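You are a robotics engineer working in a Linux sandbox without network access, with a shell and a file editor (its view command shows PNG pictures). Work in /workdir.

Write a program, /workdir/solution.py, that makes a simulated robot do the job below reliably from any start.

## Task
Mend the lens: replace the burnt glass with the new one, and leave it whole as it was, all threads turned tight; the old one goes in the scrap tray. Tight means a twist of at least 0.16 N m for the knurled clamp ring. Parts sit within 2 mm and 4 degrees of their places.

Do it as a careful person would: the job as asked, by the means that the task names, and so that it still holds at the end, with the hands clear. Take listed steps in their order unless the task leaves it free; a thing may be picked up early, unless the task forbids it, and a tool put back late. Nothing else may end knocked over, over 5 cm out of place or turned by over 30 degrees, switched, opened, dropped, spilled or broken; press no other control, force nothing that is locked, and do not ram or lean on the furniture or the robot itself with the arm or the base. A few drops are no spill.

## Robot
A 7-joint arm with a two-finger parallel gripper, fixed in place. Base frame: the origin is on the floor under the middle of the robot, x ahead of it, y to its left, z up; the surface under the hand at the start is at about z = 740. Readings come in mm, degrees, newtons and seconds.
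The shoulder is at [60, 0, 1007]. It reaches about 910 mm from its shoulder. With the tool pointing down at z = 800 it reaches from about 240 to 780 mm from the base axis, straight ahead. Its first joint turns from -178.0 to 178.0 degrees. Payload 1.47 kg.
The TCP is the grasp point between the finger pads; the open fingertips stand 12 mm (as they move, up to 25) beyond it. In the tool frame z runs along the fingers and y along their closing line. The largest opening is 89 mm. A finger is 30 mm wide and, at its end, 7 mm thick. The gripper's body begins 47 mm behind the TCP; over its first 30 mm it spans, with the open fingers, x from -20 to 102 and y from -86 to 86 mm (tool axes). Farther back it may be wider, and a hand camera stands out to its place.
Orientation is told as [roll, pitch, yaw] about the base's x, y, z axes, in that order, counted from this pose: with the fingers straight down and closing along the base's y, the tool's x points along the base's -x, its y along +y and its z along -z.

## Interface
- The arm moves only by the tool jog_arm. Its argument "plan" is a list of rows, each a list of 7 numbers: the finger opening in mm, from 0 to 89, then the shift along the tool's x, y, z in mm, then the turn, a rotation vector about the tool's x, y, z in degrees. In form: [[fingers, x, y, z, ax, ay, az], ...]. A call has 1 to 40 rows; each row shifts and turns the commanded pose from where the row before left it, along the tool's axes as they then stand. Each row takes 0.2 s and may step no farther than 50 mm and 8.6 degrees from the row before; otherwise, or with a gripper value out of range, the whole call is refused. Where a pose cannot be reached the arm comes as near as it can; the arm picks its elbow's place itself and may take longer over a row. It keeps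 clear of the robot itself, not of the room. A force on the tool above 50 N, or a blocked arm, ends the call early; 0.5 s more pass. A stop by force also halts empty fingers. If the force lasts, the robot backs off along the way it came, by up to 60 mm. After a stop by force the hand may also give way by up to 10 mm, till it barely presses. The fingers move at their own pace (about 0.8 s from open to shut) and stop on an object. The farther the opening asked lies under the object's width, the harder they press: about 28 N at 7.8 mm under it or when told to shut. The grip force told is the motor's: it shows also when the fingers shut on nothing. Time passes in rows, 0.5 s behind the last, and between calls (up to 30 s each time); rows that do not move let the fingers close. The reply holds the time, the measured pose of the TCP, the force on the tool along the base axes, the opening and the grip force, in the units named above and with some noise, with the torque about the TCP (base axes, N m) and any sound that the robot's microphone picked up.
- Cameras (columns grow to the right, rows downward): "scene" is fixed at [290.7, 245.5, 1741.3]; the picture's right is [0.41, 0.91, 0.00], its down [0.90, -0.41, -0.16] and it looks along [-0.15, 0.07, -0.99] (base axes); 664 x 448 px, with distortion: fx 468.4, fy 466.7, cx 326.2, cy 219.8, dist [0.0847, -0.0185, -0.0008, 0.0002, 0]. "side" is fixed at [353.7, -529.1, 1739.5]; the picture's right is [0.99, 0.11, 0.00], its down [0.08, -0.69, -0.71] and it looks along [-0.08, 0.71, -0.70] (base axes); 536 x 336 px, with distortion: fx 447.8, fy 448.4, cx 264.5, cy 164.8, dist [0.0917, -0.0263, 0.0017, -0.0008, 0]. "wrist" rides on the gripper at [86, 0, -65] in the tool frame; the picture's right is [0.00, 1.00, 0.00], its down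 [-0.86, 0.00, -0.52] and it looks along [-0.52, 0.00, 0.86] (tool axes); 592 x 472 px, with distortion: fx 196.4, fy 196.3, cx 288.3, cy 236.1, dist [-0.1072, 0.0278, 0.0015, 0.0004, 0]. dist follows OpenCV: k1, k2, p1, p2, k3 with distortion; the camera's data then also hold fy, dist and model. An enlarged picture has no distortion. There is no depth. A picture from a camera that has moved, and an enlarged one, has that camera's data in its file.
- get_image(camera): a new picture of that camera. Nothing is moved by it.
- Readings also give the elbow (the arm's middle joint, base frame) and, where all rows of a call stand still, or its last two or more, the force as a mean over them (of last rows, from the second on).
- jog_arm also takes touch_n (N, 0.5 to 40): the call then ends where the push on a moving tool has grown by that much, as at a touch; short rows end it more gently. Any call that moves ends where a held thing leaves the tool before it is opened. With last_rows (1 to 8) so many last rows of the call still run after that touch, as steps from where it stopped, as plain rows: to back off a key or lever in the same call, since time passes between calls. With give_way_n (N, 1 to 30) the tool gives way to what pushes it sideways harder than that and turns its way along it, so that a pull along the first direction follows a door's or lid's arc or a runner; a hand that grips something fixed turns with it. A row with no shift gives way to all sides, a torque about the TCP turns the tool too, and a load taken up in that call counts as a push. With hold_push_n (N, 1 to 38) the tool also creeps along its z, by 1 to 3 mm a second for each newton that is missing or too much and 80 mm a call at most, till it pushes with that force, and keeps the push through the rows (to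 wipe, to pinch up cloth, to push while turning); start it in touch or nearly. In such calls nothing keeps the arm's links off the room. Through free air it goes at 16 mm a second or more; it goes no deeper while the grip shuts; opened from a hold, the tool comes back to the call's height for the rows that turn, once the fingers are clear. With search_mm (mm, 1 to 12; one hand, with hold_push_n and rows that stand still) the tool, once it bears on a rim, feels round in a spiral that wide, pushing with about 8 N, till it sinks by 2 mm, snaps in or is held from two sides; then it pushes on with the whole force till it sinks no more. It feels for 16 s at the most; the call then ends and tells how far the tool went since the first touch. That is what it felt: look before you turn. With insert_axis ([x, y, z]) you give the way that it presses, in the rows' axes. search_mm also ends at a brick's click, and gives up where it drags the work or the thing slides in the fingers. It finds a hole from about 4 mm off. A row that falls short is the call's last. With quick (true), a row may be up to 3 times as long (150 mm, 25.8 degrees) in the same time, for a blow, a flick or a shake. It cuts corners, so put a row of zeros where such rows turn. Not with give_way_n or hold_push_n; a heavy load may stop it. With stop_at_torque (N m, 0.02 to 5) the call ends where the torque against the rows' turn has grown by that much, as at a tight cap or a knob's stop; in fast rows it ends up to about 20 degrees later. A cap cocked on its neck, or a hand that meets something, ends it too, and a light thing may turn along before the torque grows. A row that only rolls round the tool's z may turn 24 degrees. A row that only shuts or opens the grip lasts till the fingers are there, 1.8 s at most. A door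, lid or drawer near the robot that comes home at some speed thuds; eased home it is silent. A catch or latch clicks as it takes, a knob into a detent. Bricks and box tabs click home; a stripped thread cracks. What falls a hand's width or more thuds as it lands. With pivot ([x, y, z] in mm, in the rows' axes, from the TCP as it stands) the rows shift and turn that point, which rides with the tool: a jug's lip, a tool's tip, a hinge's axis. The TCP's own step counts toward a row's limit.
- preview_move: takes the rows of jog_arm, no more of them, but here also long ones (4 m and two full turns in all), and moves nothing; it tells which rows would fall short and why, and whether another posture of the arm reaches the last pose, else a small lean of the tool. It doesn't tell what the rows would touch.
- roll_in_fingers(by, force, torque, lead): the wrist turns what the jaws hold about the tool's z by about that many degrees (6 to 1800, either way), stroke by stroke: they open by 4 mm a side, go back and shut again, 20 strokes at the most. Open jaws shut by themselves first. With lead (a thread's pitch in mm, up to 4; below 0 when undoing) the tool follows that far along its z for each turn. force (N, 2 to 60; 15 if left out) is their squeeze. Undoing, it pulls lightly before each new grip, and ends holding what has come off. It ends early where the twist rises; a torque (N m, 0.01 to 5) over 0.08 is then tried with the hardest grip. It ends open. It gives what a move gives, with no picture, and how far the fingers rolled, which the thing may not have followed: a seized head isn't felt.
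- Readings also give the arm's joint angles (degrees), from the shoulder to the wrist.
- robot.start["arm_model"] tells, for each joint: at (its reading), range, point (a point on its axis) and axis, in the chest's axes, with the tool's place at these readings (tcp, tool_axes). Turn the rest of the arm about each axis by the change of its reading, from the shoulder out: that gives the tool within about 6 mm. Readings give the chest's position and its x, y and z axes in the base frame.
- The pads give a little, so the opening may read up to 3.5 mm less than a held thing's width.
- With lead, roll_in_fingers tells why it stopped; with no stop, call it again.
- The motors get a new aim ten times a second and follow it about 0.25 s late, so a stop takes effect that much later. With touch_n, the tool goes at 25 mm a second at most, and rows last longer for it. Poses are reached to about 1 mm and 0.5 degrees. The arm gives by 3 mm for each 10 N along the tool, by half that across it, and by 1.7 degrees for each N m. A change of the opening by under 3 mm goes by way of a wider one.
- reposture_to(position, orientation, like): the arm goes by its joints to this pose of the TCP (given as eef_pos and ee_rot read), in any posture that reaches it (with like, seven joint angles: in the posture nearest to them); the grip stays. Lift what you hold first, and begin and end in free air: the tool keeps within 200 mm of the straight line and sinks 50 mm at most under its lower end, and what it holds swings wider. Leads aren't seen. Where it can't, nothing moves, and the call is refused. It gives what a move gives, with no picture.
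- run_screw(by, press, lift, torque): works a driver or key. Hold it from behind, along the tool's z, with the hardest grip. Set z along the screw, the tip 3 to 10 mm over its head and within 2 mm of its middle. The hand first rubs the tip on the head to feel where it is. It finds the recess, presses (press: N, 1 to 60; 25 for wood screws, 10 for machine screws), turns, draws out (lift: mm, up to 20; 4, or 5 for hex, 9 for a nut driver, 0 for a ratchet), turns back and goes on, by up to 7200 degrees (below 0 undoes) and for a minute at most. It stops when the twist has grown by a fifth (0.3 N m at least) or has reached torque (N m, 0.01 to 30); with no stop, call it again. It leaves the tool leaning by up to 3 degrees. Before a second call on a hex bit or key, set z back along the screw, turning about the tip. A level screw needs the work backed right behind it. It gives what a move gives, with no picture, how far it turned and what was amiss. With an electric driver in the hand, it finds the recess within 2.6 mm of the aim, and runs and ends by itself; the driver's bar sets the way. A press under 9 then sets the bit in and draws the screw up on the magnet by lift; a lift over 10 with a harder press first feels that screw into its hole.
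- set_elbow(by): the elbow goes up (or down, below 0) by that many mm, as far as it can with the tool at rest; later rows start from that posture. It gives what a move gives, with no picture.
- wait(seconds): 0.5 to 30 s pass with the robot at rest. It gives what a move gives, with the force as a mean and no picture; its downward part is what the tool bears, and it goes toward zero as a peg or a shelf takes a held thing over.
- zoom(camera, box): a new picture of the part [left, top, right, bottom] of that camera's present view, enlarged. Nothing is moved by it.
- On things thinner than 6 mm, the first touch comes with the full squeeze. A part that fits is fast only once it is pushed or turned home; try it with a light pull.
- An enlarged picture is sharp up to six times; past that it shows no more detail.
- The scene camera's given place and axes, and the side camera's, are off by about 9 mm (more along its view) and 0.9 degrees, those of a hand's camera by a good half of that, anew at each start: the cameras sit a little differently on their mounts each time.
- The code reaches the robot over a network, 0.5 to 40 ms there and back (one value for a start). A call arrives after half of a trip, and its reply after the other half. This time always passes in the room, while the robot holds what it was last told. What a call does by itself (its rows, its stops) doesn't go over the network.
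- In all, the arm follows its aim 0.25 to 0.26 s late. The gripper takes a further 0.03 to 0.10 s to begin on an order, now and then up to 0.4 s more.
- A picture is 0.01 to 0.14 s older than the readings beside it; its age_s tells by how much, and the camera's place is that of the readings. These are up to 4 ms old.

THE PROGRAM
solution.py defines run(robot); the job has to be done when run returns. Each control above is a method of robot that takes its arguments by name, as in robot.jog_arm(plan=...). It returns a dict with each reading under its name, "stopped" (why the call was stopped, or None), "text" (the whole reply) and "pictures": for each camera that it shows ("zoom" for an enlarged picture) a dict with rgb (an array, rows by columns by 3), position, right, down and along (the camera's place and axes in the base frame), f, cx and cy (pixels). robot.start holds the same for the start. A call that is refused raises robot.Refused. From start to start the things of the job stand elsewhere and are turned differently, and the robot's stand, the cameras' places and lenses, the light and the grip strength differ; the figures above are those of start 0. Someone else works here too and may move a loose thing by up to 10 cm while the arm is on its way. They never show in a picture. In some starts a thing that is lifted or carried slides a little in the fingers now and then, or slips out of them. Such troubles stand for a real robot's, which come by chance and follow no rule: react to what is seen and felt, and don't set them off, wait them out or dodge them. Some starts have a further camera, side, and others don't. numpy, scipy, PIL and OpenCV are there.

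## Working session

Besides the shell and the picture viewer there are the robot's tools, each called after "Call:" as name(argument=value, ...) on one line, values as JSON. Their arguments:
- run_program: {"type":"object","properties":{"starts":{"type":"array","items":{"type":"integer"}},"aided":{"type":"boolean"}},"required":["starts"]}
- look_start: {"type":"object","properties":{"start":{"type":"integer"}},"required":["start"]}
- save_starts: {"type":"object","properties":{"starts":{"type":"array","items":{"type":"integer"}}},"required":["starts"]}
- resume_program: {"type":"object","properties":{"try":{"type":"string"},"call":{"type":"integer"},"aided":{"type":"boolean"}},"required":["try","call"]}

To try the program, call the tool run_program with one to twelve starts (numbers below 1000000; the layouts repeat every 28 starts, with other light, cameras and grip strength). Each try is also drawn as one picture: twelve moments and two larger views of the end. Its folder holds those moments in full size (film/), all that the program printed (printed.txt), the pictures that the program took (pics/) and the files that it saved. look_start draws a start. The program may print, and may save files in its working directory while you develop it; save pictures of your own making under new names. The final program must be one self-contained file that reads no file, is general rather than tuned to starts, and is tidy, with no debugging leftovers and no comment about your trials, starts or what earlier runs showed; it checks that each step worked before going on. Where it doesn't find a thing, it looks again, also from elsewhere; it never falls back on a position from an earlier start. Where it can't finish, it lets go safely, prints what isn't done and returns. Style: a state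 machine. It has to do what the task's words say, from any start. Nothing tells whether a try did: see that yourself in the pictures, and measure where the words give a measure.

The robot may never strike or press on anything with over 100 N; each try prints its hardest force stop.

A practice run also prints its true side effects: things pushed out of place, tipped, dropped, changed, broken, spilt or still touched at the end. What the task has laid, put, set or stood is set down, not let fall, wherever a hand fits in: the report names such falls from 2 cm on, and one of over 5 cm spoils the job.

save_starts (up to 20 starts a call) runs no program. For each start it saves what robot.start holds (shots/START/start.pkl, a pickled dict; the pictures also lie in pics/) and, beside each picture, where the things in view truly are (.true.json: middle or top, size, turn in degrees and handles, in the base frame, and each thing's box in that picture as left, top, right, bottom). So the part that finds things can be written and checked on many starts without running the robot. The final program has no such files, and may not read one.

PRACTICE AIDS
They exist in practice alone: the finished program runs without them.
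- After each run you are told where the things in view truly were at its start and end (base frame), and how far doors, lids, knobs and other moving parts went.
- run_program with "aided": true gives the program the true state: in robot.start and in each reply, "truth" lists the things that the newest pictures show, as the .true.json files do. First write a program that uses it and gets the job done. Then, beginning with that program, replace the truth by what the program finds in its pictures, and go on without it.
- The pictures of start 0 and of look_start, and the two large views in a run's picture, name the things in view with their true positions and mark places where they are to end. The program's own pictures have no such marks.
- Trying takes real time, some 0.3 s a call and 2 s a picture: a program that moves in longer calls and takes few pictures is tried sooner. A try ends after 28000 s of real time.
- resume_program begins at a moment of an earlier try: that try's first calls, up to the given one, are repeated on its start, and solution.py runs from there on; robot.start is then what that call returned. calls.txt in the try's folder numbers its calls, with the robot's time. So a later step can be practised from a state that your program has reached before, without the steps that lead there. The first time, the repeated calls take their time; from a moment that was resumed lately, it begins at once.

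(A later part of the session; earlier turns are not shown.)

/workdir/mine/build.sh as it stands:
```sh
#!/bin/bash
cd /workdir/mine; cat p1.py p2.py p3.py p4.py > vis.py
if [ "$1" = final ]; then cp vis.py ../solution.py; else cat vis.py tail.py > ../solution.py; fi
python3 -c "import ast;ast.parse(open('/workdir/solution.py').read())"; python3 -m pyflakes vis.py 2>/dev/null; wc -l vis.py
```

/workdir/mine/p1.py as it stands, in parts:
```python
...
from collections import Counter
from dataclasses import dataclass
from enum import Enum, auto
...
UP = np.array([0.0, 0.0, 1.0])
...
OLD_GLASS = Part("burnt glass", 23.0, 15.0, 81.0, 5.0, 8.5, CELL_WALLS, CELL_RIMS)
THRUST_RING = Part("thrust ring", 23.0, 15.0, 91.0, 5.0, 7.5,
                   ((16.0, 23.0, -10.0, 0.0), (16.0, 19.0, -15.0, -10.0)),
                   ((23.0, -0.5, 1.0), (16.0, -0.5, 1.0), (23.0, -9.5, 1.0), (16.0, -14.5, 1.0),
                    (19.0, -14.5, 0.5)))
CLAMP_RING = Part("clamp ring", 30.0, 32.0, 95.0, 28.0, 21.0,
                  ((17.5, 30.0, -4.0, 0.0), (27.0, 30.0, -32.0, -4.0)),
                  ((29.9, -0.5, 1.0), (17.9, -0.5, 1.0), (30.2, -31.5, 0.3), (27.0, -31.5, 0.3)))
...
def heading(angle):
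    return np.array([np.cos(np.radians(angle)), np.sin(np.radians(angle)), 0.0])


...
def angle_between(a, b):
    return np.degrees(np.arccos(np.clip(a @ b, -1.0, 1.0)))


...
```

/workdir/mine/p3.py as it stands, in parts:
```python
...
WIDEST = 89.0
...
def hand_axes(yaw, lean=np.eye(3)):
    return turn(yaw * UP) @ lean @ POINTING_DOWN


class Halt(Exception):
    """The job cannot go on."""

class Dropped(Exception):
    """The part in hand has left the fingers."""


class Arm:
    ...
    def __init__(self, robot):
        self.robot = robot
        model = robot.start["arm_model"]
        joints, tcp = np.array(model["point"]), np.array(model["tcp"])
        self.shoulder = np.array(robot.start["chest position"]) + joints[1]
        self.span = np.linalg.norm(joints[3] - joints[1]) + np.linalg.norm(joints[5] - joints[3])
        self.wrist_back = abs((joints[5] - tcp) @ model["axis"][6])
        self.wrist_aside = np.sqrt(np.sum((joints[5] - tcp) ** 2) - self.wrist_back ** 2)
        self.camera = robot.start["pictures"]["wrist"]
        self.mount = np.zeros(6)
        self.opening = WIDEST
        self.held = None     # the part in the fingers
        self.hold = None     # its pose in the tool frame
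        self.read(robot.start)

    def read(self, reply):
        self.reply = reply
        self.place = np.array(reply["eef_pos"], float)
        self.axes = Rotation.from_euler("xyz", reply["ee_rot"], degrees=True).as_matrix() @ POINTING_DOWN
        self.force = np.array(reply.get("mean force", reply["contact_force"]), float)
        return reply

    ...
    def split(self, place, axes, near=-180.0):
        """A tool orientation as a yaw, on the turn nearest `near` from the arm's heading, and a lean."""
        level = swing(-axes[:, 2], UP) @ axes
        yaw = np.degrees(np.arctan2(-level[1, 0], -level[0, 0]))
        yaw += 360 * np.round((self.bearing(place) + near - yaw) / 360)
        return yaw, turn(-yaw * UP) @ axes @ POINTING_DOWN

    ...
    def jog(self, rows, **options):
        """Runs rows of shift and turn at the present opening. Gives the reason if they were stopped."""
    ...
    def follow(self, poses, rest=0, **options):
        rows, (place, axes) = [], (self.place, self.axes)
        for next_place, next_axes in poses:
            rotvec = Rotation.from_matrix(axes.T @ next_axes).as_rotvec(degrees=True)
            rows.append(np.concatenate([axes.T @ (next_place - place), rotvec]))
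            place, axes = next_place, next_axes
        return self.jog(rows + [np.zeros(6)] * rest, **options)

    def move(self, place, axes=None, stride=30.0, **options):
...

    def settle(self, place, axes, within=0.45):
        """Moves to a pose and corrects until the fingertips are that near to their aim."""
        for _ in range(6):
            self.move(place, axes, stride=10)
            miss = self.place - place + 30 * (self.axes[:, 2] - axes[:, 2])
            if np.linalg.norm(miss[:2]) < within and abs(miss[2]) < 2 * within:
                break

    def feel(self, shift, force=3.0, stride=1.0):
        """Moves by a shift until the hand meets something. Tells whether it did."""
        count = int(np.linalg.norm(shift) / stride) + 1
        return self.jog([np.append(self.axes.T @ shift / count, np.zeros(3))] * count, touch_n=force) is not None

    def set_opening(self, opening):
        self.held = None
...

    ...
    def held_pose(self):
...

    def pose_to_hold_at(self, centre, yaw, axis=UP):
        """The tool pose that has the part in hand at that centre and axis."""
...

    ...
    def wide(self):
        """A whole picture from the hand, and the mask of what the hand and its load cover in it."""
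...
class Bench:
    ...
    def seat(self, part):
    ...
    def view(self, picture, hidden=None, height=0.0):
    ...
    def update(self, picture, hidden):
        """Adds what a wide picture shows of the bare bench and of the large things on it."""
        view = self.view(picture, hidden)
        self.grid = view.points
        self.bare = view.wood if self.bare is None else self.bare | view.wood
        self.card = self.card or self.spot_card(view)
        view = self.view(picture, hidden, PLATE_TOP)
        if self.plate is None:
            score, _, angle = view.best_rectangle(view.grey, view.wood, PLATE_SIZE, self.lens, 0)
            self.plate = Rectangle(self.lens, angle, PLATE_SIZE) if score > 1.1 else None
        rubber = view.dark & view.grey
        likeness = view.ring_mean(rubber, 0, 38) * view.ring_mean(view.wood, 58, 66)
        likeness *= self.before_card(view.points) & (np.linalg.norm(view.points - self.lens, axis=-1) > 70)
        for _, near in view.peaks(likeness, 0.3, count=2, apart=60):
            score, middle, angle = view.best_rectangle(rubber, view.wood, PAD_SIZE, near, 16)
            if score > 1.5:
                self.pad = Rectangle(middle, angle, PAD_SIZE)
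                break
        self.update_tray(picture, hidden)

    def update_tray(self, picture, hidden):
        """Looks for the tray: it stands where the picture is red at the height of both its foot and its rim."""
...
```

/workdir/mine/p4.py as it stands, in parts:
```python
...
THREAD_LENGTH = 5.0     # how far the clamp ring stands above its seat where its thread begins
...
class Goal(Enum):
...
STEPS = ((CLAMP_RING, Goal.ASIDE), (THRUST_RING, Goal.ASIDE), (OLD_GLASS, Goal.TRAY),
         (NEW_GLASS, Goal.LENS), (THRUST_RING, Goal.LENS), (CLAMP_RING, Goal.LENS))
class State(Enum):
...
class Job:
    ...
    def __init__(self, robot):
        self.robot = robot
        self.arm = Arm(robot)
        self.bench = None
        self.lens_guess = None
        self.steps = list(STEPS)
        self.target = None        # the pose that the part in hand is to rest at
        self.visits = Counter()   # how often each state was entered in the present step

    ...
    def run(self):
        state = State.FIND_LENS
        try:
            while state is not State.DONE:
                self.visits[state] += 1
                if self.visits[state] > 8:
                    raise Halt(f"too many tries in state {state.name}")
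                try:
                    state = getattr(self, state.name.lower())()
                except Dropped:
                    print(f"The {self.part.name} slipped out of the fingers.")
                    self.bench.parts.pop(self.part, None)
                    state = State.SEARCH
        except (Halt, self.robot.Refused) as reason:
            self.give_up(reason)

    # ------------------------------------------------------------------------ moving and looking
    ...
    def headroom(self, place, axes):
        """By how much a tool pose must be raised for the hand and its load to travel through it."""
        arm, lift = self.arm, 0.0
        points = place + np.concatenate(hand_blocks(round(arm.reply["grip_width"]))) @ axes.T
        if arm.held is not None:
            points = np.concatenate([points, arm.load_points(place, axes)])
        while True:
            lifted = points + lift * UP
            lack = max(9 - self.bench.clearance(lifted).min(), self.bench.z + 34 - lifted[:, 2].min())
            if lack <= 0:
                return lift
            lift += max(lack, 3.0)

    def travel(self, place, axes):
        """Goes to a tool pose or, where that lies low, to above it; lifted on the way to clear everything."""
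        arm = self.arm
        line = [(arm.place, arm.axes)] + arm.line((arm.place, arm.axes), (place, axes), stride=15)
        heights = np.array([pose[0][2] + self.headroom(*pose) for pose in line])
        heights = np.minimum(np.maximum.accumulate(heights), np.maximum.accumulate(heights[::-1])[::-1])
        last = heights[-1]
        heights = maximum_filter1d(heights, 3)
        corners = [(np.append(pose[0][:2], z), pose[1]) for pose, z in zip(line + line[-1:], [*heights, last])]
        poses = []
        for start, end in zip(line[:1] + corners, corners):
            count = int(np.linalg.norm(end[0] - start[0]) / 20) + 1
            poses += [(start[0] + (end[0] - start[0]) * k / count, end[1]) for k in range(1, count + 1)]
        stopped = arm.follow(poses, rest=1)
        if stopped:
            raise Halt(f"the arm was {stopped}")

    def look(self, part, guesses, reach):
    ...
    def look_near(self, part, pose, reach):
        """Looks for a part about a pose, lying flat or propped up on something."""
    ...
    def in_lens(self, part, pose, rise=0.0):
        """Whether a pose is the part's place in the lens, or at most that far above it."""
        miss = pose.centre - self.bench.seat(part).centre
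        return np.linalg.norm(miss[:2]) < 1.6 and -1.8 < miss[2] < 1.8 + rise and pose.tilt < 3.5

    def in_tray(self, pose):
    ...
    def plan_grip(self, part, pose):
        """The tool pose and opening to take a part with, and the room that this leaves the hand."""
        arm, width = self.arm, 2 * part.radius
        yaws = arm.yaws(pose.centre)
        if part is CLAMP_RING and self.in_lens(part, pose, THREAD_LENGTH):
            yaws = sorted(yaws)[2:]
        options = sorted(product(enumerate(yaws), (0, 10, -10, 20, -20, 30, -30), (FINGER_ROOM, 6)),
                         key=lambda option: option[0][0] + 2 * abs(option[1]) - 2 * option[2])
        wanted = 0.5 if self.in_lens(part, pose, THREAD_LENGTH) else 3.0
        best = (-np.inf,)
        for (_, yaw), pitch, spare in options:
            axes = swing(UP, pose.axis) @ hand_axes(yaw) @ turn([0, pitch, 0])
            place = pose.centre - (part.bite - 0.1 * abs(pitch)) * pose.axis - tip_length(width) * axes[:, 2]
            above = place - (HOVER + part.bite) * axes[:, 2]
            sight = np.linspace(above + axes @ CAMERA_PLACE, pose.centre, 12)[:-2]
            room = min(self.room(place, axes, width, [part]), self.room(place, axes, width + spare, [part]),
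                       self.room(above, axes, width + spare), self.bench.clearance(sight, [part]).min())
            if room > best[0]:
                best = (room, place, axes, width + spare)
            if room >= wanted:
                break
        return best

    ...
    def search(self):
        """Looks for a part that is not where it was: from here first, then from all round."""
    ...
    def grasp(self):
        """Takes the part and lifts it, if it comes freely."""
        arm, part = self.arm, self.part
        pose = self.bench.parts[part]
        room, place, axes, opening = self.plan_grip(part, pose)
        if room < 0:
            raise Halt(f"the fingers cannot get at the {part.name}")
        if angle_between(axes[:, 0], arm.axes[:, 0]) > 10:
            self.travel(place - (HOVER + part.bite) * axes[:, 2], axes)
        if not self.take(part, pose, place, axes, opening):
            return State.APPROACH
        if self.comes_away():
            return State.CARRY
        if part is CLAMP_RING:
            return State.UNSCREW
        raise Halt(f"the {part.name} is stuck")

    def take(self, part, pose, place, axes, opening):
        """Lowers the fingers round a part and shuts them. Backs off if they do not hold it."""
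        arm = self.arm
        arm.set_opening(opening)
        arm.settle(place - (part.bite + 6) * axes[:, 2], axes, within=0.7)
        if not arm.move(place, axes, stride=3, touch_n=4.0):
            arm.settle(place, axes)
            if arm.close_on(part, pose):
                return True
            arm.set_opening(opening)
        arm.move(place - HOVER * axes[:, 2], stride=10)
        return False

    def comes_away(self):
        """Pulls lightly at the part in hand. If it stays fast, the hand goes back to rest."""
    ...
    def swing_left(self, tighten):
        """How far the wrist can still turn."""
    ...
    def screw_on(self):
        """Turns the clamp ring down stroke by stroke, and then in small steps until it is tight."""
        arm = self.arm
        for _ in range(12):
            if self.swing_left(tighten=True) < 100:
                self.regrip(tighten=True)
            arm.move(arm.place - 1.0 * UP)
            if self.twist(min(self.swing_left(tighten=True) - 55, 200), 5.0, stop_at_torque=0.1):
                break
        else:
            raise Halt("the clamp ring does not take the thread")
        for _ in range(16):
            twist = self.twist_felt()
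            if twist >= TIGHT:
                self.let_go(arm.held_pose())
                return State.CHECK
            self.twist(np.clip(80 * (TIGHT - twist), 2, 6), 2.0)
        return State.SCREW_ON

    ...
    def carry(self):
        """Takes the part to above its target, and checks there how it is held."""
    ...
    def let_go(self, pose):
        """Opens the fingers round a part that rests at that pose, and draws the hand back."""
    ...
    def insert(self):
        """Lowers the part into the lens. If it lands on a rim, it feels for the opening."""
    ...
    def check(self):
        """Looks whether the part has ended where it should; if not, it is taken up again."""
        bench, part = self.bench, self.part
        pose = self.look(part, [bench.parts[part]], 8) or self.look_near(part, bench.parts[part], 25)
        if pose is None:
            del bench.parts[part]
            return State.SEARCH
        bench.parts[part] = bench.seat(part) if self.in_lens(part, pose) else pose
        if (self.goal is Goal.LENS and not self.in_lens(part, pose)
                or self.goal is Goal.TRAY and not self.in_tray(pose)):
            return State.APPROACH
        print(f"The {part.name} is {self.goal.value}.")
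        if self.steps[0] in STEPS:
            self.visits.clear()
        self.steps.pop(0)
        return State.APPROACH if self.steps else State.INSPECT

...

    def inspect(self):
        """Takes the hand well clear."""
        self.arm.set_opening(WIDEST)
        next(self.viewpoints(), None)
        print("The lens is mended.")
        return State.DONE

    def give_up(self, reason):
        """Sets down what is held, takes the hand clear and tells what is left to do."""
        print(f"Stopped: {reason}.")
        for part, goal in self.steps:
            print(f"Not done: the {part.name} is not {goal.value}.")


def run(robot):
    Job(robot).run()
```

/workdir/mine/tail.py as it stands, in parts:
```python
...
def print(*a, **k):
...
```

```bash
cd /workdir/mine; python3 - <<'E'
s=open('p3.py').read()
s=s.replace('''class Dropped(Exception):''','''class Blocked(Exception):
    """The arm was stopped on its way."""


class Dropped(Exception):''')
a=s.index('    def settle('); b=s.index('    def feel(')
s=s[:a]+'''    def settle(self, place, axes, within=0.5, tries=6):
        """Moves to a pose and corrects until what lies between the fingertips is that near to its aim."""
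        for attempt in range(tries):
            miss = self.place - place + 18 * (self.axes[:, 2] - axes[:, 2])
            if (np.linalg.norm(miss[:2]) < within and abs(miss[2]) < 0.3 + within
                    and angle_between(self.axes[:, 0], axes[:, 0]) < 1):
                break
            self.move(place, axes, stride=10)
            within += 0.02 * attempt

'''+s[b:]
s=s.replace('''        self.held = None
        self.opening = min(opening, WIDEST)
        self.jog([np.zeros(6)] * 2)
''','''        self.held = None
        if opening != self.opening:
            self.opening = opening
            self.jog([np.zeros(6)] * 2)
''')
s=s.replace('''        self.bare = view.wood if self.bare is None else self.bare | view.wood
''','''        self.bare = view.wood if self.bare is None else np.where(view.seen, view.wood, self.bare)
''')
open('p3.py','w').write(s)

s=open('p4.py').read()
s=s.replace('''        self.visits = Counter()   # how''','''        self.bad_yaws = []        # the hand's yaws at which a grip has failed in the present step
        self.visits = Counter()   # how''')
s=s.replace('''                    state = State.SEARCH
        except (Halt''','''                    state = State.SEARCH
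                except Blocked:
                    self.arm.move(self.arm.place + 20 * UP, stride=10, touch_n=10.0)
        except (Halt, Dropped''')
s=s.replace('''        stopped = arm.follow(poses, rest=1)
        if stopped:
            raise Halt(f"the arm was {stopped}")
''','''        if arm.follow(poses, rest=1):
            raise Blocked()
''')
s=s.replace("self.bench.z + 34 - lifted","self.bench.z + 42 - lifted")
s=s.replace('''        yaws = arm.yaws(pose.centre)
        if part is CLAMP_RING and self.in_lens(part, pose, THREAD_LENGTH):
            yaws = sorted(yaws)[2:]
''','''        seated = self.in_lens(part, pose, THREAD_LENGTH)
        yaws = arm.yaws(pose.centre)
        if part is CLAMP_RING and seated:
            yaws = sorted(yaws)[2:]
        yaws.sort(key=lambda yaw: sum(abs((yaw - bad + 90) % 180 - 90) < 25 for bad in self.bad_yaws))
        bite = part.bite - (1.7 if seated and part is THRUST_RING else 0)   # keeps the pads off the glass below
''')
s=s.replace('''        wanted = 0.5 if self.in_lens(part, pose, THREAD_LENGTH) else 3.0
''','''        wanted = 0.5 if seated else 3.0
''')
s=s.replace("(part.bite - 0.1 * abs(pitch)) * pose.axis","(bite - 0.1 * abs(pitch)) * pose.axis")
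s=s.replace('''        if not self.take(part, pose, place, axes, opening):
            return State.APPROACH
''','''        if not self.take(part, pose, place, axes, opening):
            self.bad_yaws.append(arm.yaw)
            return State.APPROACH
''')
s=s.replace('''        arm.settle(place - (part.bite + 6) * axes[:, 2], axes, within=0.7)
        if not arm.move(place, axes, stride=3, touch_n=4.0):
            arm.settle(place, axes)
''','''        if not any(arm.move(place - back * axes[:, 2], axes, stride=4, touch_n=4.0) for back in (part.bite + 5, 0)):
            arm.settle(place, axes)
''')
s=s.replace('''        else:
            raise Halt("the clamp ring does not take the thread")
''','''        else:
            return State.CARRY if self.comes_away() else State.SCREW_ON
''').replace('''        for _ in range(12):
            if self.swing_left(tighten=True)''','''        for _ in range(8):
            if self.swing_left(tighten=True)''')
s=s.replace('''        if part is CLAMP_RING:
            return State.SCREW_ON
        self.let_go(arm.held_pose())
''','''        if part is CLAMP_RING:
            return State.SCREW_ON
        centred = np.append(self.target.centre[:2], arm.held_pose().centre[2] + 0.4)
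        arm.settle(*arm.pose_to_hold_at(centred, arm.yaw), within=0.3, tries=10)
        self.let_go(arm.held_pose())
''')
s=s.replace('''            self.visits.clear()
''','''            self.visits.clear()
        self.bad_yaws.clear()
''')
a=s.index('    def inspect(self):'); b=s.index('def run(robot):')
s=s[:a]+'''    def inspect(self):
        """Takes the hand clear, and sees that the burnt glass still lies in the tray."""
        arm, bench = self.arm, self.bench
        arm.set_opening(WIDEST)
        scrap = bench.parts[OLD_GLASS]
        bearing = arm.bearing(scrap.centre)
        self.travel(scrap.centre - 70 * heading(bearing) + 150 * UP, hand_axes(bearing - 40))
        bench.update_tray(*arm.wide())
        pose = self.look_near(OLD_GLASS, scrap, 20)
        if pose is None or not self.in_tray(pose):
            self.steps.append((OLD_GLASS, Goal.TRAY))
            return State.SEARCH
        print("The lens is mended.")
        return State.DONE

    def give_up(self, reason):
        """Sets down what is held, takes the hand clear and tells what is left to do."""
        arm, left = self.arm, [step for step in self.steps if step in STEPS]
        with suppress(Halt, Blocked, Dropped, self.robot.Refused):
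            if arm.held is not None and arm.held not in self.bench.parts:
                self.steps.insert(0, (arm.held, Goal.ASIDE))
                self.carry()
        with suppress(Dropped, self.robot.Refused):
            if arm.held is not None:
                arm.feel((self.bench.z - arm.held_pose().centre[2]) * UP, stride=2)
                self.let_go(arm.held_pose())
        with suppress(self.robot.Refused):
            arm.move(arm.place + 60 * UP, stride=10)
        print(f"Stopped: {reason}.")
        for part, goal in left:
            print(f"Not done: the {part.name} is not {goal.value}.")


'''+s[b:]
s=s.replace('''        self.bench.parts.pop(self.part, None)
                    state''','''        self.bench.parts.pop(self.part, None)
                    state''')
s=s.replace('''        bench.parts[part] = bench.seat(part) if self.in_lens(part, pose) else pose
        if (self.goal is Goal.LENS and not self.in_lens(part, pose)''','''        bench.parts[part] = bench.seat(part) if self.in_lens(part, pose) else pose
        if (self.goal is Goal.LENS and not self.in_lens(part, pose)''')
s=s.replace("np.linalg.norm(miss[:2]) < 1.6 and","np.linalg.norm(miss[:2]) < 1.3 and")
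open('p4.py','w').write(s)
s=open('p1.py').read()
s=s.replace('from dataclasses','from contextlib import suppress\nfrom dataclasses').replace('91.0, 5.0, 7.5','91.0, 5.0, 8.0')
open('p1.py','w').write(s)
E
./build.sh
cat > sm.py <<'E'
import sys,re,glob,numpy as np
for f in sorted(sum([glob.glob(f'/workdir/runs/{p}*/log.txt') for p in sys.argv[1:]],[])):
    L=open(f).read().split('\n')
    st=' '.join(l.split()[1] if l.startswith('STATE') else 'SLIP' for l in L if l.startswith('STATE') or 'slipped' in l)
    for a,b in (('find_lens calibrate survey','[I]'),('approach grasp carry set_down check','[A]'),('approach grasp carry insert check','[L]'),('approach grasp unscrew carry set_down check','[U]'),('approach grasp carry insert screw_on check','[S]')): st=st.replace(a,b)
    lens=[np.array(re.search(r'LENS \[(.*?)\]',l)[1].split(),float) for l in L if 'LENS [' in l]
    offs=[];cur=''
    for l in L:
        if l.startswith('STATE'): cur=l
        if 'FIT' in l and cur.startswith('STATE check') and ' LENS' in cur and lens:
            p=np.array(re.search(r'top \[(.*?)\]',l)[1].split(),float); offs.append(f'{np.linalg.norm(p[:2]-lens[-1][:2]):.1f}')
    mz=[float(re.search(r'Mz(\S+)',l)[1]) for l in L if ' wait ' in l][-5:]
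    holds=[np.array((lambda m:m[1]+' '+m[2])(re.search(r'HOLD \[(.*?)\] \[(.*?)\]',l)).split(),float) for l in L if 'HOLD' in l]
    odd=[f'{h[0]:.1f},{h[2]:.1f},{np.degrees(h[3]):.0f}°' for h in holds if abs(h[0])>2 or abs(h[3])>0.06 or min(abs(h[2]-15.7),abs(h[2]))>2.8]
    F=max([np.abs(np.array(m[1].split(','),float)).max() for l in L if (m:=re.search(r' F\[(.*?)\]',l))] or [0])
    print(f.split('/')[-2],st,'| off',*offs,'| Mz',np.round(np.mean(mz),2) if mz else None,'| F',F,'| odd',*odd,'| ERR' if any('Traceback' in l for l in L) else '')
E
python3 sm.py 013
```

```text
1323 vis.py
013_start29 [I] [U] [A] approach [A] [L] [L] [S] inspect | off 0.5 0.3 0.4 | Mz 0.25 | F 5.0 | odd -2.0,16.3,-9° 0.7,16.7,10° 
013_start30 [I] [U] [A] [A] [L] [L] [S] inspect | off 0.8 1.3 0.1 | Mz 0.26 | F 7.07 | odd 
013_start31 [I] [U] [A] [A] [L] [L] [S] inspect | off 0.6 1.4 0.7 | Mz 0.25 | F 6.95 | odd 
013_start32 [I] [U] [A] [A] [L] [L] [S] inspect | off 0.3 0.4 0.3 | Mz 0.25 | F 7.13 | odd 
013_start33 [I] [U] [A] [A] approach grasp carry carry set_down check [L] [L] [S] inspect | off 0.5 0.7 0.3 | Mz 0.26 | F 4.2 | odd -1.2,16.0,-10° -1.2,15.8,-10° 
013_start34 [I] [U] [A] [A] [L] [L] [S] inspect | off 0.7 1.1 0.1 | Mz 0.27 | F 4.5 | odd 
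013_start35 [I] [U] [A] [A] [L] [L] approach search [S] inspect | off 0.4 0.6 0.2 | Mz 0.25 | F 3.8 | odd 
013_start36 [I] [U] [A] [A] [L] [L] approach grasp carry SLIP search [S] inspect | off 1.2 0.1 0.4 | Mz 0.26 | F 3.8 | odd 
```

Call:
run_program(starts=[37,38,39,40,41,56,57,58,59,60,61,62], aided=true)

```text
start 37: the program ran to its end; ended at 467 s after 250 calls; force stops 0; side effects: none; picture: runs/014_start37/film.png
truly, at the start (base frame, mm): new glass middle [153.0, 550.0, 752.0], turned -37.0 degrees; green thrust ring middle [293.0, 477.0, 824.0], turned -45.0 degrees; knurled clamp ring middle [293.0, 477.0, 819.0], turned -45.0 degrees; burnt glass middle [293.0, 477.0, 814.0], turned -45.0 degrees; lens scrap top [523.0, 289.0, 744.0], turned -29.0 degrees; lens leaflet middle [397.0, 636.0, 873.0], turned -42.0 degrees; scrap tray middle [523.0, 289.0, 752.0], turned -29.0 degrees; rubber pad middle [183.0, 603.0, 744.0], turned -71.0 degrees
truly, at the end (base frame, mm): new glass middle [294.0, 478.0, 814.0], turned -40.0 degrees; green thrust ring middle [294.0, 477.0, 824.0], turned -45.0 degrees; knurled clamp ring middle [293.0, 477.0, 819.0], turned -93.0 degrees; burnt glass middle [525.0, 290.0, 751.0], turned -150.0 degrees; lens scrap top [523.0, 289.0, 744.0], turned -29.0 degrees; scrap tray middle [523.0, 289.0, 752.0], turned -29.0 degrees; lens leaflet middle [397.0, 636.0, 873.0], turned -42.0 degrees
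The clamp ring is set aside.
The thrust ring is set aside.
The burnt glass is laid in the scrap tray.
The new glass is fitted to the lens.
The thrust ring is fitted to the lens.
The clamp ring is fitted to the lens.
The lens is mended.

start 38: the program ran to its end; ended at 474 s after 252 calls; force stops 0; side effects: none; picture: runs/014_start38/film.png
truly, at the start (base frame, mm): new glass middle [200.0, 471.0, 747.0], turned 78.0 degrees; green thrust ring middle [293.0, 548.0, 824.0], turned -45.0 degrees; knurled clamp ring middle [293.0, 548.0, 819.0], turned -45.0 degrees; burnt glass middle [293.0, 548.0, 814.0], turned -45.0 degrees; lens scrap top [425.0, 329.0, 744.0], turned -58.0 degrees; scrap tray middle [425.0, 329.0, 752.0], turned -58.0 degrees
truly, at the end (base frame, mm): new glass middle [294.0, 548.0, 814.0], turned 81.0 degrees; green thrust ring middle [294.0, 548.0, 824.0], turned -45.0 degrees; knurled clamp ring middle [293.0, 548.0, 819.0], turned 168.0 degrees; burnt glass middle [427.0, 328.0, 751.0], turned -60.0 degrees; lens scrap top [425.0, 329.0, 744.0], turned -58.0 degrees; scrap tray middle [425.0, 329.0, 752.0], turned -58.0 degrees; lens leaflet middle [416.0, 681.0, 873.0], turned -49.0 degrees
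The clamp ring is set aside.
The thrust ring is set aside.
The burnt glass is laid in the scrap tray.
The new glass is fitted to the lens.
The thrust ring is fitted to the lens.
The clamp ring is fitted to the lens.
The lens is mended.

start 39: the program ran to its end; ended at 486 s after 251 calls; force stops 0; side effects: none; picture: runs/014_start39/film.png
truly, at the start (base frame, mm): new glass middle [152.0, 444.0, 747.0], turned 64.0 degrees; green thrust ring middle [258.0, 513.0, 824.0], turned -45.0 degrees; knurled clamp ring middle [258.0, 513.0, 819.0], turned -45.0 degrees; burnt glass middle [258.0, 513.0, 814.0], turned -45.0 degrees; lens scrap top [404.0, 368.0, 744.0], turned -38.0 degrees; rubber pad middle [124.0, 619.0, 744.0], turned -45.0 degrees
truly, at the end (base frame, mm): new glass middle [258.0, 512.0, 814.0], turned 67.0 degrees; green thrust ring middle [259.0, 512.0, 824.0], turned -45.0 degrees; knurled clamp ring middle [258.0, 513.0, 819.0], turned 150.0 degrees; burnt glass middle [404.0, 367.0, 751.0], turned -45.0 degrees; lens scrap top [404.0, 368.0, 744.0], turned -38.0 degrees; scrap tray middle [404.0, 368.0, 752.0], turned -38.0 degrees; lens leaflet middle [372.0, 660.0, 873.0], turned -43.0 degrees; rubber pad middle [124.0, 619.0, 744.0], turned -45.0 degrees
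The clamp ring is set aside.
The thrust ring is set aside.
The burnt glass is laid in the scrap tray.
The new glass is fitted to the lens.
The thrust ring is fitted to the lens.
The clamp ring is fitted to the lens.
The lens is mended.

start 40: the program ran to its end; ended at 471 s after 256 calls; force stops 0; side effects: none; picture: runs/014_start40/film.png
truly, at the start (base frame, mm): new glass middle [55.0, 641.0, 747.0], turned 72.0 degrees; green thrust ring middle [293.0, 477.0, 824.0], turned -45.0 degrees; knurled clamp ring middle [293.0, 477.0, 819.0], turned -45.0 degrees; burnt glass middle [293.0, 477.0, 814.0], turned -45.0 degrees; lens scrap top [418.0, 340.0, 744.0], turned -35.0 degrees; scrap tray middle [418.0, 340.0, 752.0], turned -35.0 degrees
truly, at the end (base frame, mm): new glass middle [294.0, 477.0, 814.0], turned 69.0 degrees; green thrust ring middle [295.0, 477.0, 824.0], turned -44.0 degrees; knurled clamp ring middle [293.0, 477.0, 819.0], turned 147.0 degrees; burnt glass middle [417.0, 339.0, 751.0], turned -44.0 degrees; lens scrap top [418.0, 340.0, 744.0], turned -35.0 degrees; scrap tray middle [418.0, 340.0, 752.0], turned -35.0 degrees; lens leaflet middle [455.0, 589.0, 873.0], turned -45.0 degrees; rubber pad middle [159.0, 583.0, 744.0], turned -45.0 degrees
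The clamp ring is set aside.
The thrust ring is set aside.
The burnt glass is laid in the scrap tray.
The new glass is fitted to the lens.
The thrust ring is fitted to the lens.
The clamp ring is fitted to the lens.
The lens is mended.

start 41: the program ran to its end; ended at 632 s after 365 calls; force stops 0; side effects: none; picture: runs/014_start41/film.png
truly, at the start (base frame, mm): new glass middle [125.0, 487.0, 753.0], turned -115.0 degrees; green thrust ring middle [258.0, 442.0, 824.0], turned -45.0 degrees; knurled clamp ring middle [258.0, 442.0, 819.0], turned -45.0 degrees; burnt glass middle [258.0, 442.0, 814.0], turned -45.0 degrees; lens scrap top [372.0, 274.0, 744.0], turned -47.0 degrees; rubber pad middle [163.0, 524.0, 744.0], turned -37.0 degrees; lens leaflet middle [347.0, 591.0, 873.0], turned -40.0 degrees
truly, at the end (base frame, mm): new glass middle [258.0, 442.0, 814.0], turned -114.0 degrees; green thrust ring middle [258.0, 442.0, 824.0], turned -46.0 degrees; knurled clamp ring middle [258.0, 442.0, 819.0], turned -107.0 degrees; burnt glass middle [371.0, 276.0, 751.0], turned -162.0 degrees; lens scrap top [372.0, 275.0, 744.0], turned -47.0 degrees; scrap tray middle [372.0, 275.0, 752.0], turned -47.0 degrees; lens leaflet middle [347.0, 591.0, 873.0], turned -40.0 degrees; rubber pad middle [163.0, 524.0, 744.0], turned -37.0 degrees
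The clamp ring is set aside.
The thrust ring is set aside.
The burnt glass is laid in the scrap tray.
The new glass is fitted to the lens.
The thrust ring is fitted to the lens.
The clamp ring is fitted to the lens.
The lens is mended.

start 56: the program ran to its end; ended at 455 s after 234 calls; force stops 0; side effects: none; picture: runs/014_start56/film.png
truly, at the start (base frame, mm): new glass middle [302.0, 377.0, 753.0], turned -122.0 degrees; green thrust ring middle [258.0, 442.0, 824.0], turned -45.0 degrees; knurled clamp ring middle [258.0, 442.0, 819.0], turned -45.0 degrees; burnt glass middle [258.0, 442.0, 814.0], turned -45.0 degrees; lens scrap top [379.0, 178.0, 744.0], turned -26.0 degrees; lens leaflet middle [334.0, 603.0, 873.0], turned -43.0 degrees; rubber pad middle [124.0, 548.0, 744.0], turned -45.0 degrees
truly, at the end (base frame, mm): new glass middle [258.0, 442.0, 814.0], turned -121.0 degrees; green thrust ring middle [258.0, 442.0, 824.0], turned -44.0 degrees; knurled clamp ring middle [258.0, 442.0, 819.0], turned -122.0 degrees; burnt glass middle [382.0, 174.0, 751.0], turned -150.0 degrees; lens scrap top [379.0, 178.0, 744.0], turned -26.0 degrees; scrap tray middle [379.0, 178.0, 752.0], turned -26.0 degrees
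The clamp ring is set aside.
The thrust ring is set aside.
The burnt glass is laid in the scrap tray.
The new glass is fitted to the lens.
The thrust ring is fitted to the lens.
The clamp ring is fitted to the lens.
The lens is mended.

start 57: the program ran to its end; ended at 446 s after 223 calls; force stops 0; side effects: none; picture: runs/014_start57/film.png
truly, at the start (base frame, mm): new glass middle [98.0, 655.0, 752.0], turned 87.0 degrees; green thrust ring middle [223.0, 477.0, 824.0], turned -45.0 degrees; knurled clamp ring middle [223.0, 477.0, 819.0], turned -45.0 degrees; burnt glass middle [223.0, 477.0, 814.0], turned -45.0 degrees; lens scrap top [273.0, 272.0, 744.0], turned -48.0 degrees; scrap tray middle [273.0, 272.0, 752.0], turned -48.0 degrees; lens leaflet middle [353.0, 607.0, 873.0], turned -45.0 degrees
truly, at the end (base frame, mm): new glass middle [223.0, 478.0, 814.0], turned 88.0 degrees; green thrust ring middle [223.0, 477.0, 824.0], turned -45.0 degrees; knurled clamp ring middle [223.0, 477.0, 819.0], turned 154.0 degrees; burnt glass middle [272.0, 273.0, 751.0], turned -45.0 degrees; lens scrap top [273.0, 272.0, 744.0], turned -48.0 degrees; scrap tray middle [273.0, 272.0, 752.0], turned -48.0 degrees; lens leaflet middle [353.0, 607.0, 873.0], turned -45.0 degrees; rubber pad middle [88.0, 583.0, 744.0], turned -45.0 degrees
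The clamp ring is set aside.
The thrust ring is set aside.
The burnt glass is laid in the scrap tray.
The new glass is fitted to the lens.
The thrust ring is fitted to the lens.
The clamp ring is fitted to the lens.
The lens is mended.

start 58: the program ran to its end; ended at 462 s after 244 calls; force stops 0; side effects: none; picture: runs/014_start58/film.png
truly, at the start (base frame, mm): new glass middle [259.0, 463.0, 747.0], turned 38.0 degrees; green thrust ring middle [293.0, 548.0, 824.0], turned -45.0 degrees; knurled clamp ring middle [293.0, 548.0, 819.0], turned -45.0 degrees; burnt glass middle [293.0, 548.0, 814.0], turned -45.0 degrees; lens scrap top [375.0, 388.0, 744.0], turned -20.0 degrees; scrap tray middle [375.0, 388.0, 752.0], turned -20.0 degrees
truly, at the end (base frame, mm): new glass middle [294.0, 548.0, 814.0], turned 40.0 degrees; green thrust ring middle [294.0, 548.0, 824.0], turned -45.0 degrees; knurled clamp ring middle [293.0, 548.0, 819.0], turned -3.0 degrees; burnt glass middle [373.0, 387.0, 751.0], turned -45.0 degrees; lens scrap top [375.0, 388.0, 744.0], turned -20.0 degrees; scrap tray middle [375.0, 388.0, 752.0], turned -20.0 degrees; lens leaflet middle [445.0, 651.0, 873.0], turned -46.0 degrees; rubber pad middle [159.0, 654.0, 744.0], turned -45.0 degrees
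The clamp ring is set aside.
The thrust ring is set aside.
The burnt glass is laid in the scrap tray.
The new glass is fitted to the lens.
The thrust ring is fitted to the lens.
The clamp ring is fitted to the lens.
The lens is mended.

start 59: the program ran to its end; ended at 465 s after 257 calls; force stops 0; side effects: none; picture: runs/014_start59/film.png
truly, at the start (base frame, mm): new glass middle [249.0, 527.0, 747.0], turned -143.0 degrees; green thrust ring middle [329.0, 583.0, 824.0], turned -45.0 degrees; knurled clamp ring middle [329.0, 583.0, 819.0], turned -45.0 degrees; burnt glass middle [329.0, 583.0, 814.0], turned -45.0 degrees; lens scrap top [447.0, 411.0, 744.0], turned -74.0 degrees; scrap tray middle [447.0, 411.0, 752.0], turned -74.0 degrees
truly, at the end (base frame, mm): new glass middle [329.0, 584.0, 814.0], turned -143.0 degrees; green thrust ring middle [329.0, 583.0, 824.0], turned -44.0 degrees; knurled clamp ring middle [329.0, 583.0, 819.0], turned 148.0 degrees; burnt glass middle [447.0, 410.0, 751.0], turned -42.0 degrees; lens scrap top [447.0, 411.0, 744.0], turned -74.0 degrees; scrap tray middle [447.0, 411.0, 752.0], turned -74.0 degrees; lens leaflet middle [411.0, 762.0, 873.0], turned -43.0 degrees; rubber pad middle [194.0, 689.0, 744.0], turned -45.0 degrees
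The clamp ring is set aside.
The thrust ring is set aside.
The burnt glass is laid in the scrap tray.
The new glass is fitted to the lens.
The thrust ring is fitted to the lens.
The clamp ring is fitted to the lens.
The lens is mended.

start 60: the program ran to its end; ended at 475 s after 252 calls; force stops 0; side effects: none; picture: runs/014_start60/film.png
truly, at the start (base frame, mm): new glass middle [75.0, 453.0, 747.0], turned -168.0 degrees; green thrust ring middle [258.0, 442.0, 824.0], turned -45.0 degrees; knurled clamp ring middle [258.0, 442.0, 819.0], turned -45.0 degrees; burnt glass middle [258.0, 442.0, 814.0], turned -45.0 degrees; lens scrap top [394.0, 177.0, 744.0], turned -20.0 degrees; lens leaflet middle [387.0, 552.0, 873.0], turned -45.0 degrees; rubber pad middle [124.0, 548.0, 744.0], turned -45.0 degrees; scrap tray middle [394.0, 177.0, 752.0], turned -20.0 degrees
truly, at the end (base frame, mm): new glass middle [258.0, 442.0, 814.0], turned -168.0 degrees; green thrust ring middle [259.0, 442.0, 824.0], turned -41.0 degrees; knurled clamp ring middle [258.0, 442.0, 819.0], turned 150.0 degrees; burnt glass middle [391.0, 178.0, 751.0], turned -131.0 degrees; lens scrap top [394.0, 177.0, 744.0], turned -20.0 degrees; scrap tray middle [394.0, 177.0, 752.0], turned -20.0 degrees; lens leaflet middle [387.0, 552.0, 873.0], turned -45.0 degrees
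The clamp ring is set aside.
The thrust ring is set aside.
The burnt glass is laid in the scrap tray.
The new glass is fitted to the lens.
The thrust ring is fitted to the lens.
The clamp ring is fitted to the lens.
The lens is mended.

start 61: the program ran to its end; ended at 464 s after 250 calls; force stops 0; side effects: none; picture: runs/014_start61/film.png
truly, at the start (base frame, mm): new glass middle [438.0, 401.0, 754.0], turned 142.0 degrees; green thrust ring middle [364.0, 407.0, 824.0], turned -45.0 degrees; knurled clamp ring middle [364.0, 407.0, 819.0], turned -45.0 degrees; burnt glass middle [364.0, 407.0, 814.0], turned -45.0 degrees; lens scrap top [506.0, 201.0, 744.0], turned -59.0 degrees; scrap tray middle [506.0, 201.0, 752.0], turned -59.0 degrees
truly, at the end (base frame, mm): new glass middle [365.0, 406.0, 814.0], turned 143.0 degrees; green thrust ring middle [365.0, 406.0, 824.0], turned -45.0 degrees; knurled clamp ring middle [364.0, 407.0, 819.0], turned 141.0 degrees; burnt glass middle [505.0, 200.0, 751.0], turned -60.0 degrees; lens scrap top [506.0, 201.0, 744.0], turned -59.0 degrees; scrap tray middle [506.0, 201.0, 752.0], turned -59.0 degrees; lens leaflet middle [508.0, 533.0, 873.0], turned -45.0 degrees; rubber pad middle [230.0, 513.0, 744.0], turned -45.0 degrees
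The clamp ring is set aside.
The thrust ring is set aside.
The burnt glass is laid in the scrap tray.
The new glass is fitted to the lens.
The thrust ring is fitted to the lens.
The clamp ring is fitted to the lens.
The lens is mended.

start 62: the program ran to its end; ended at 506 s after 278 calls; force stops 0; side effects: none; picture: runs/014_start62/film.png
truly, at the start (base frame, mm): new glass middle [509.0, 410.0, 747.0], turned 71.0 degrees; green thrust ring middle [435.0, 548.0, 824.0], turned -45.0 degrees; knurled clamp ring middle [435.0, 548.0, 819.0], turned -45.0 degrees; burnt glass middle [435.0, 548.0, 814.0], turned -45.0 degrees; lens scrap top [671.0, 399.0, 744.0], turned -60.0 degrees; red plug middle [-189.0, 699.0, 747.0], turned 135.0 degrees; rubber pad middle [301.0, 654.0, 744.0], turned -45.0 degrees; red lead middle [-134.0, 800.0, 743.0]
truly, at the end (base frame, mm): new glass middle [435.0, 548.0, 814.0], turned 71.0 degrees; green thrust ring middle [434.0, 548.0, 824.0], turned -45.0 degrees; knurled clamp ring middle [435.0, 548.0, 819.0], turned -44.0 degrees; burnt glass middle [655.0, 390.0, 751.0], turned 165.0 degrees; lens scrap top [671.0, 399.0, 744.0], turned -60.0 degrees; scrap tray middle [671.0, 399.0, 752.0], turned -60.0 degrees; lens leaflet middle [531.0, 703.0, 873.0], turned -42.0 degrees
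The clamp ring is set aside.
The thrust ring is set aside.
The burnt glass is laid in the scrap tray.
The new glass is fitted to the lens.
The thrust ring is fitted to the lens.
The clamp ring is fitted to the lens.
The lens is mended.
```

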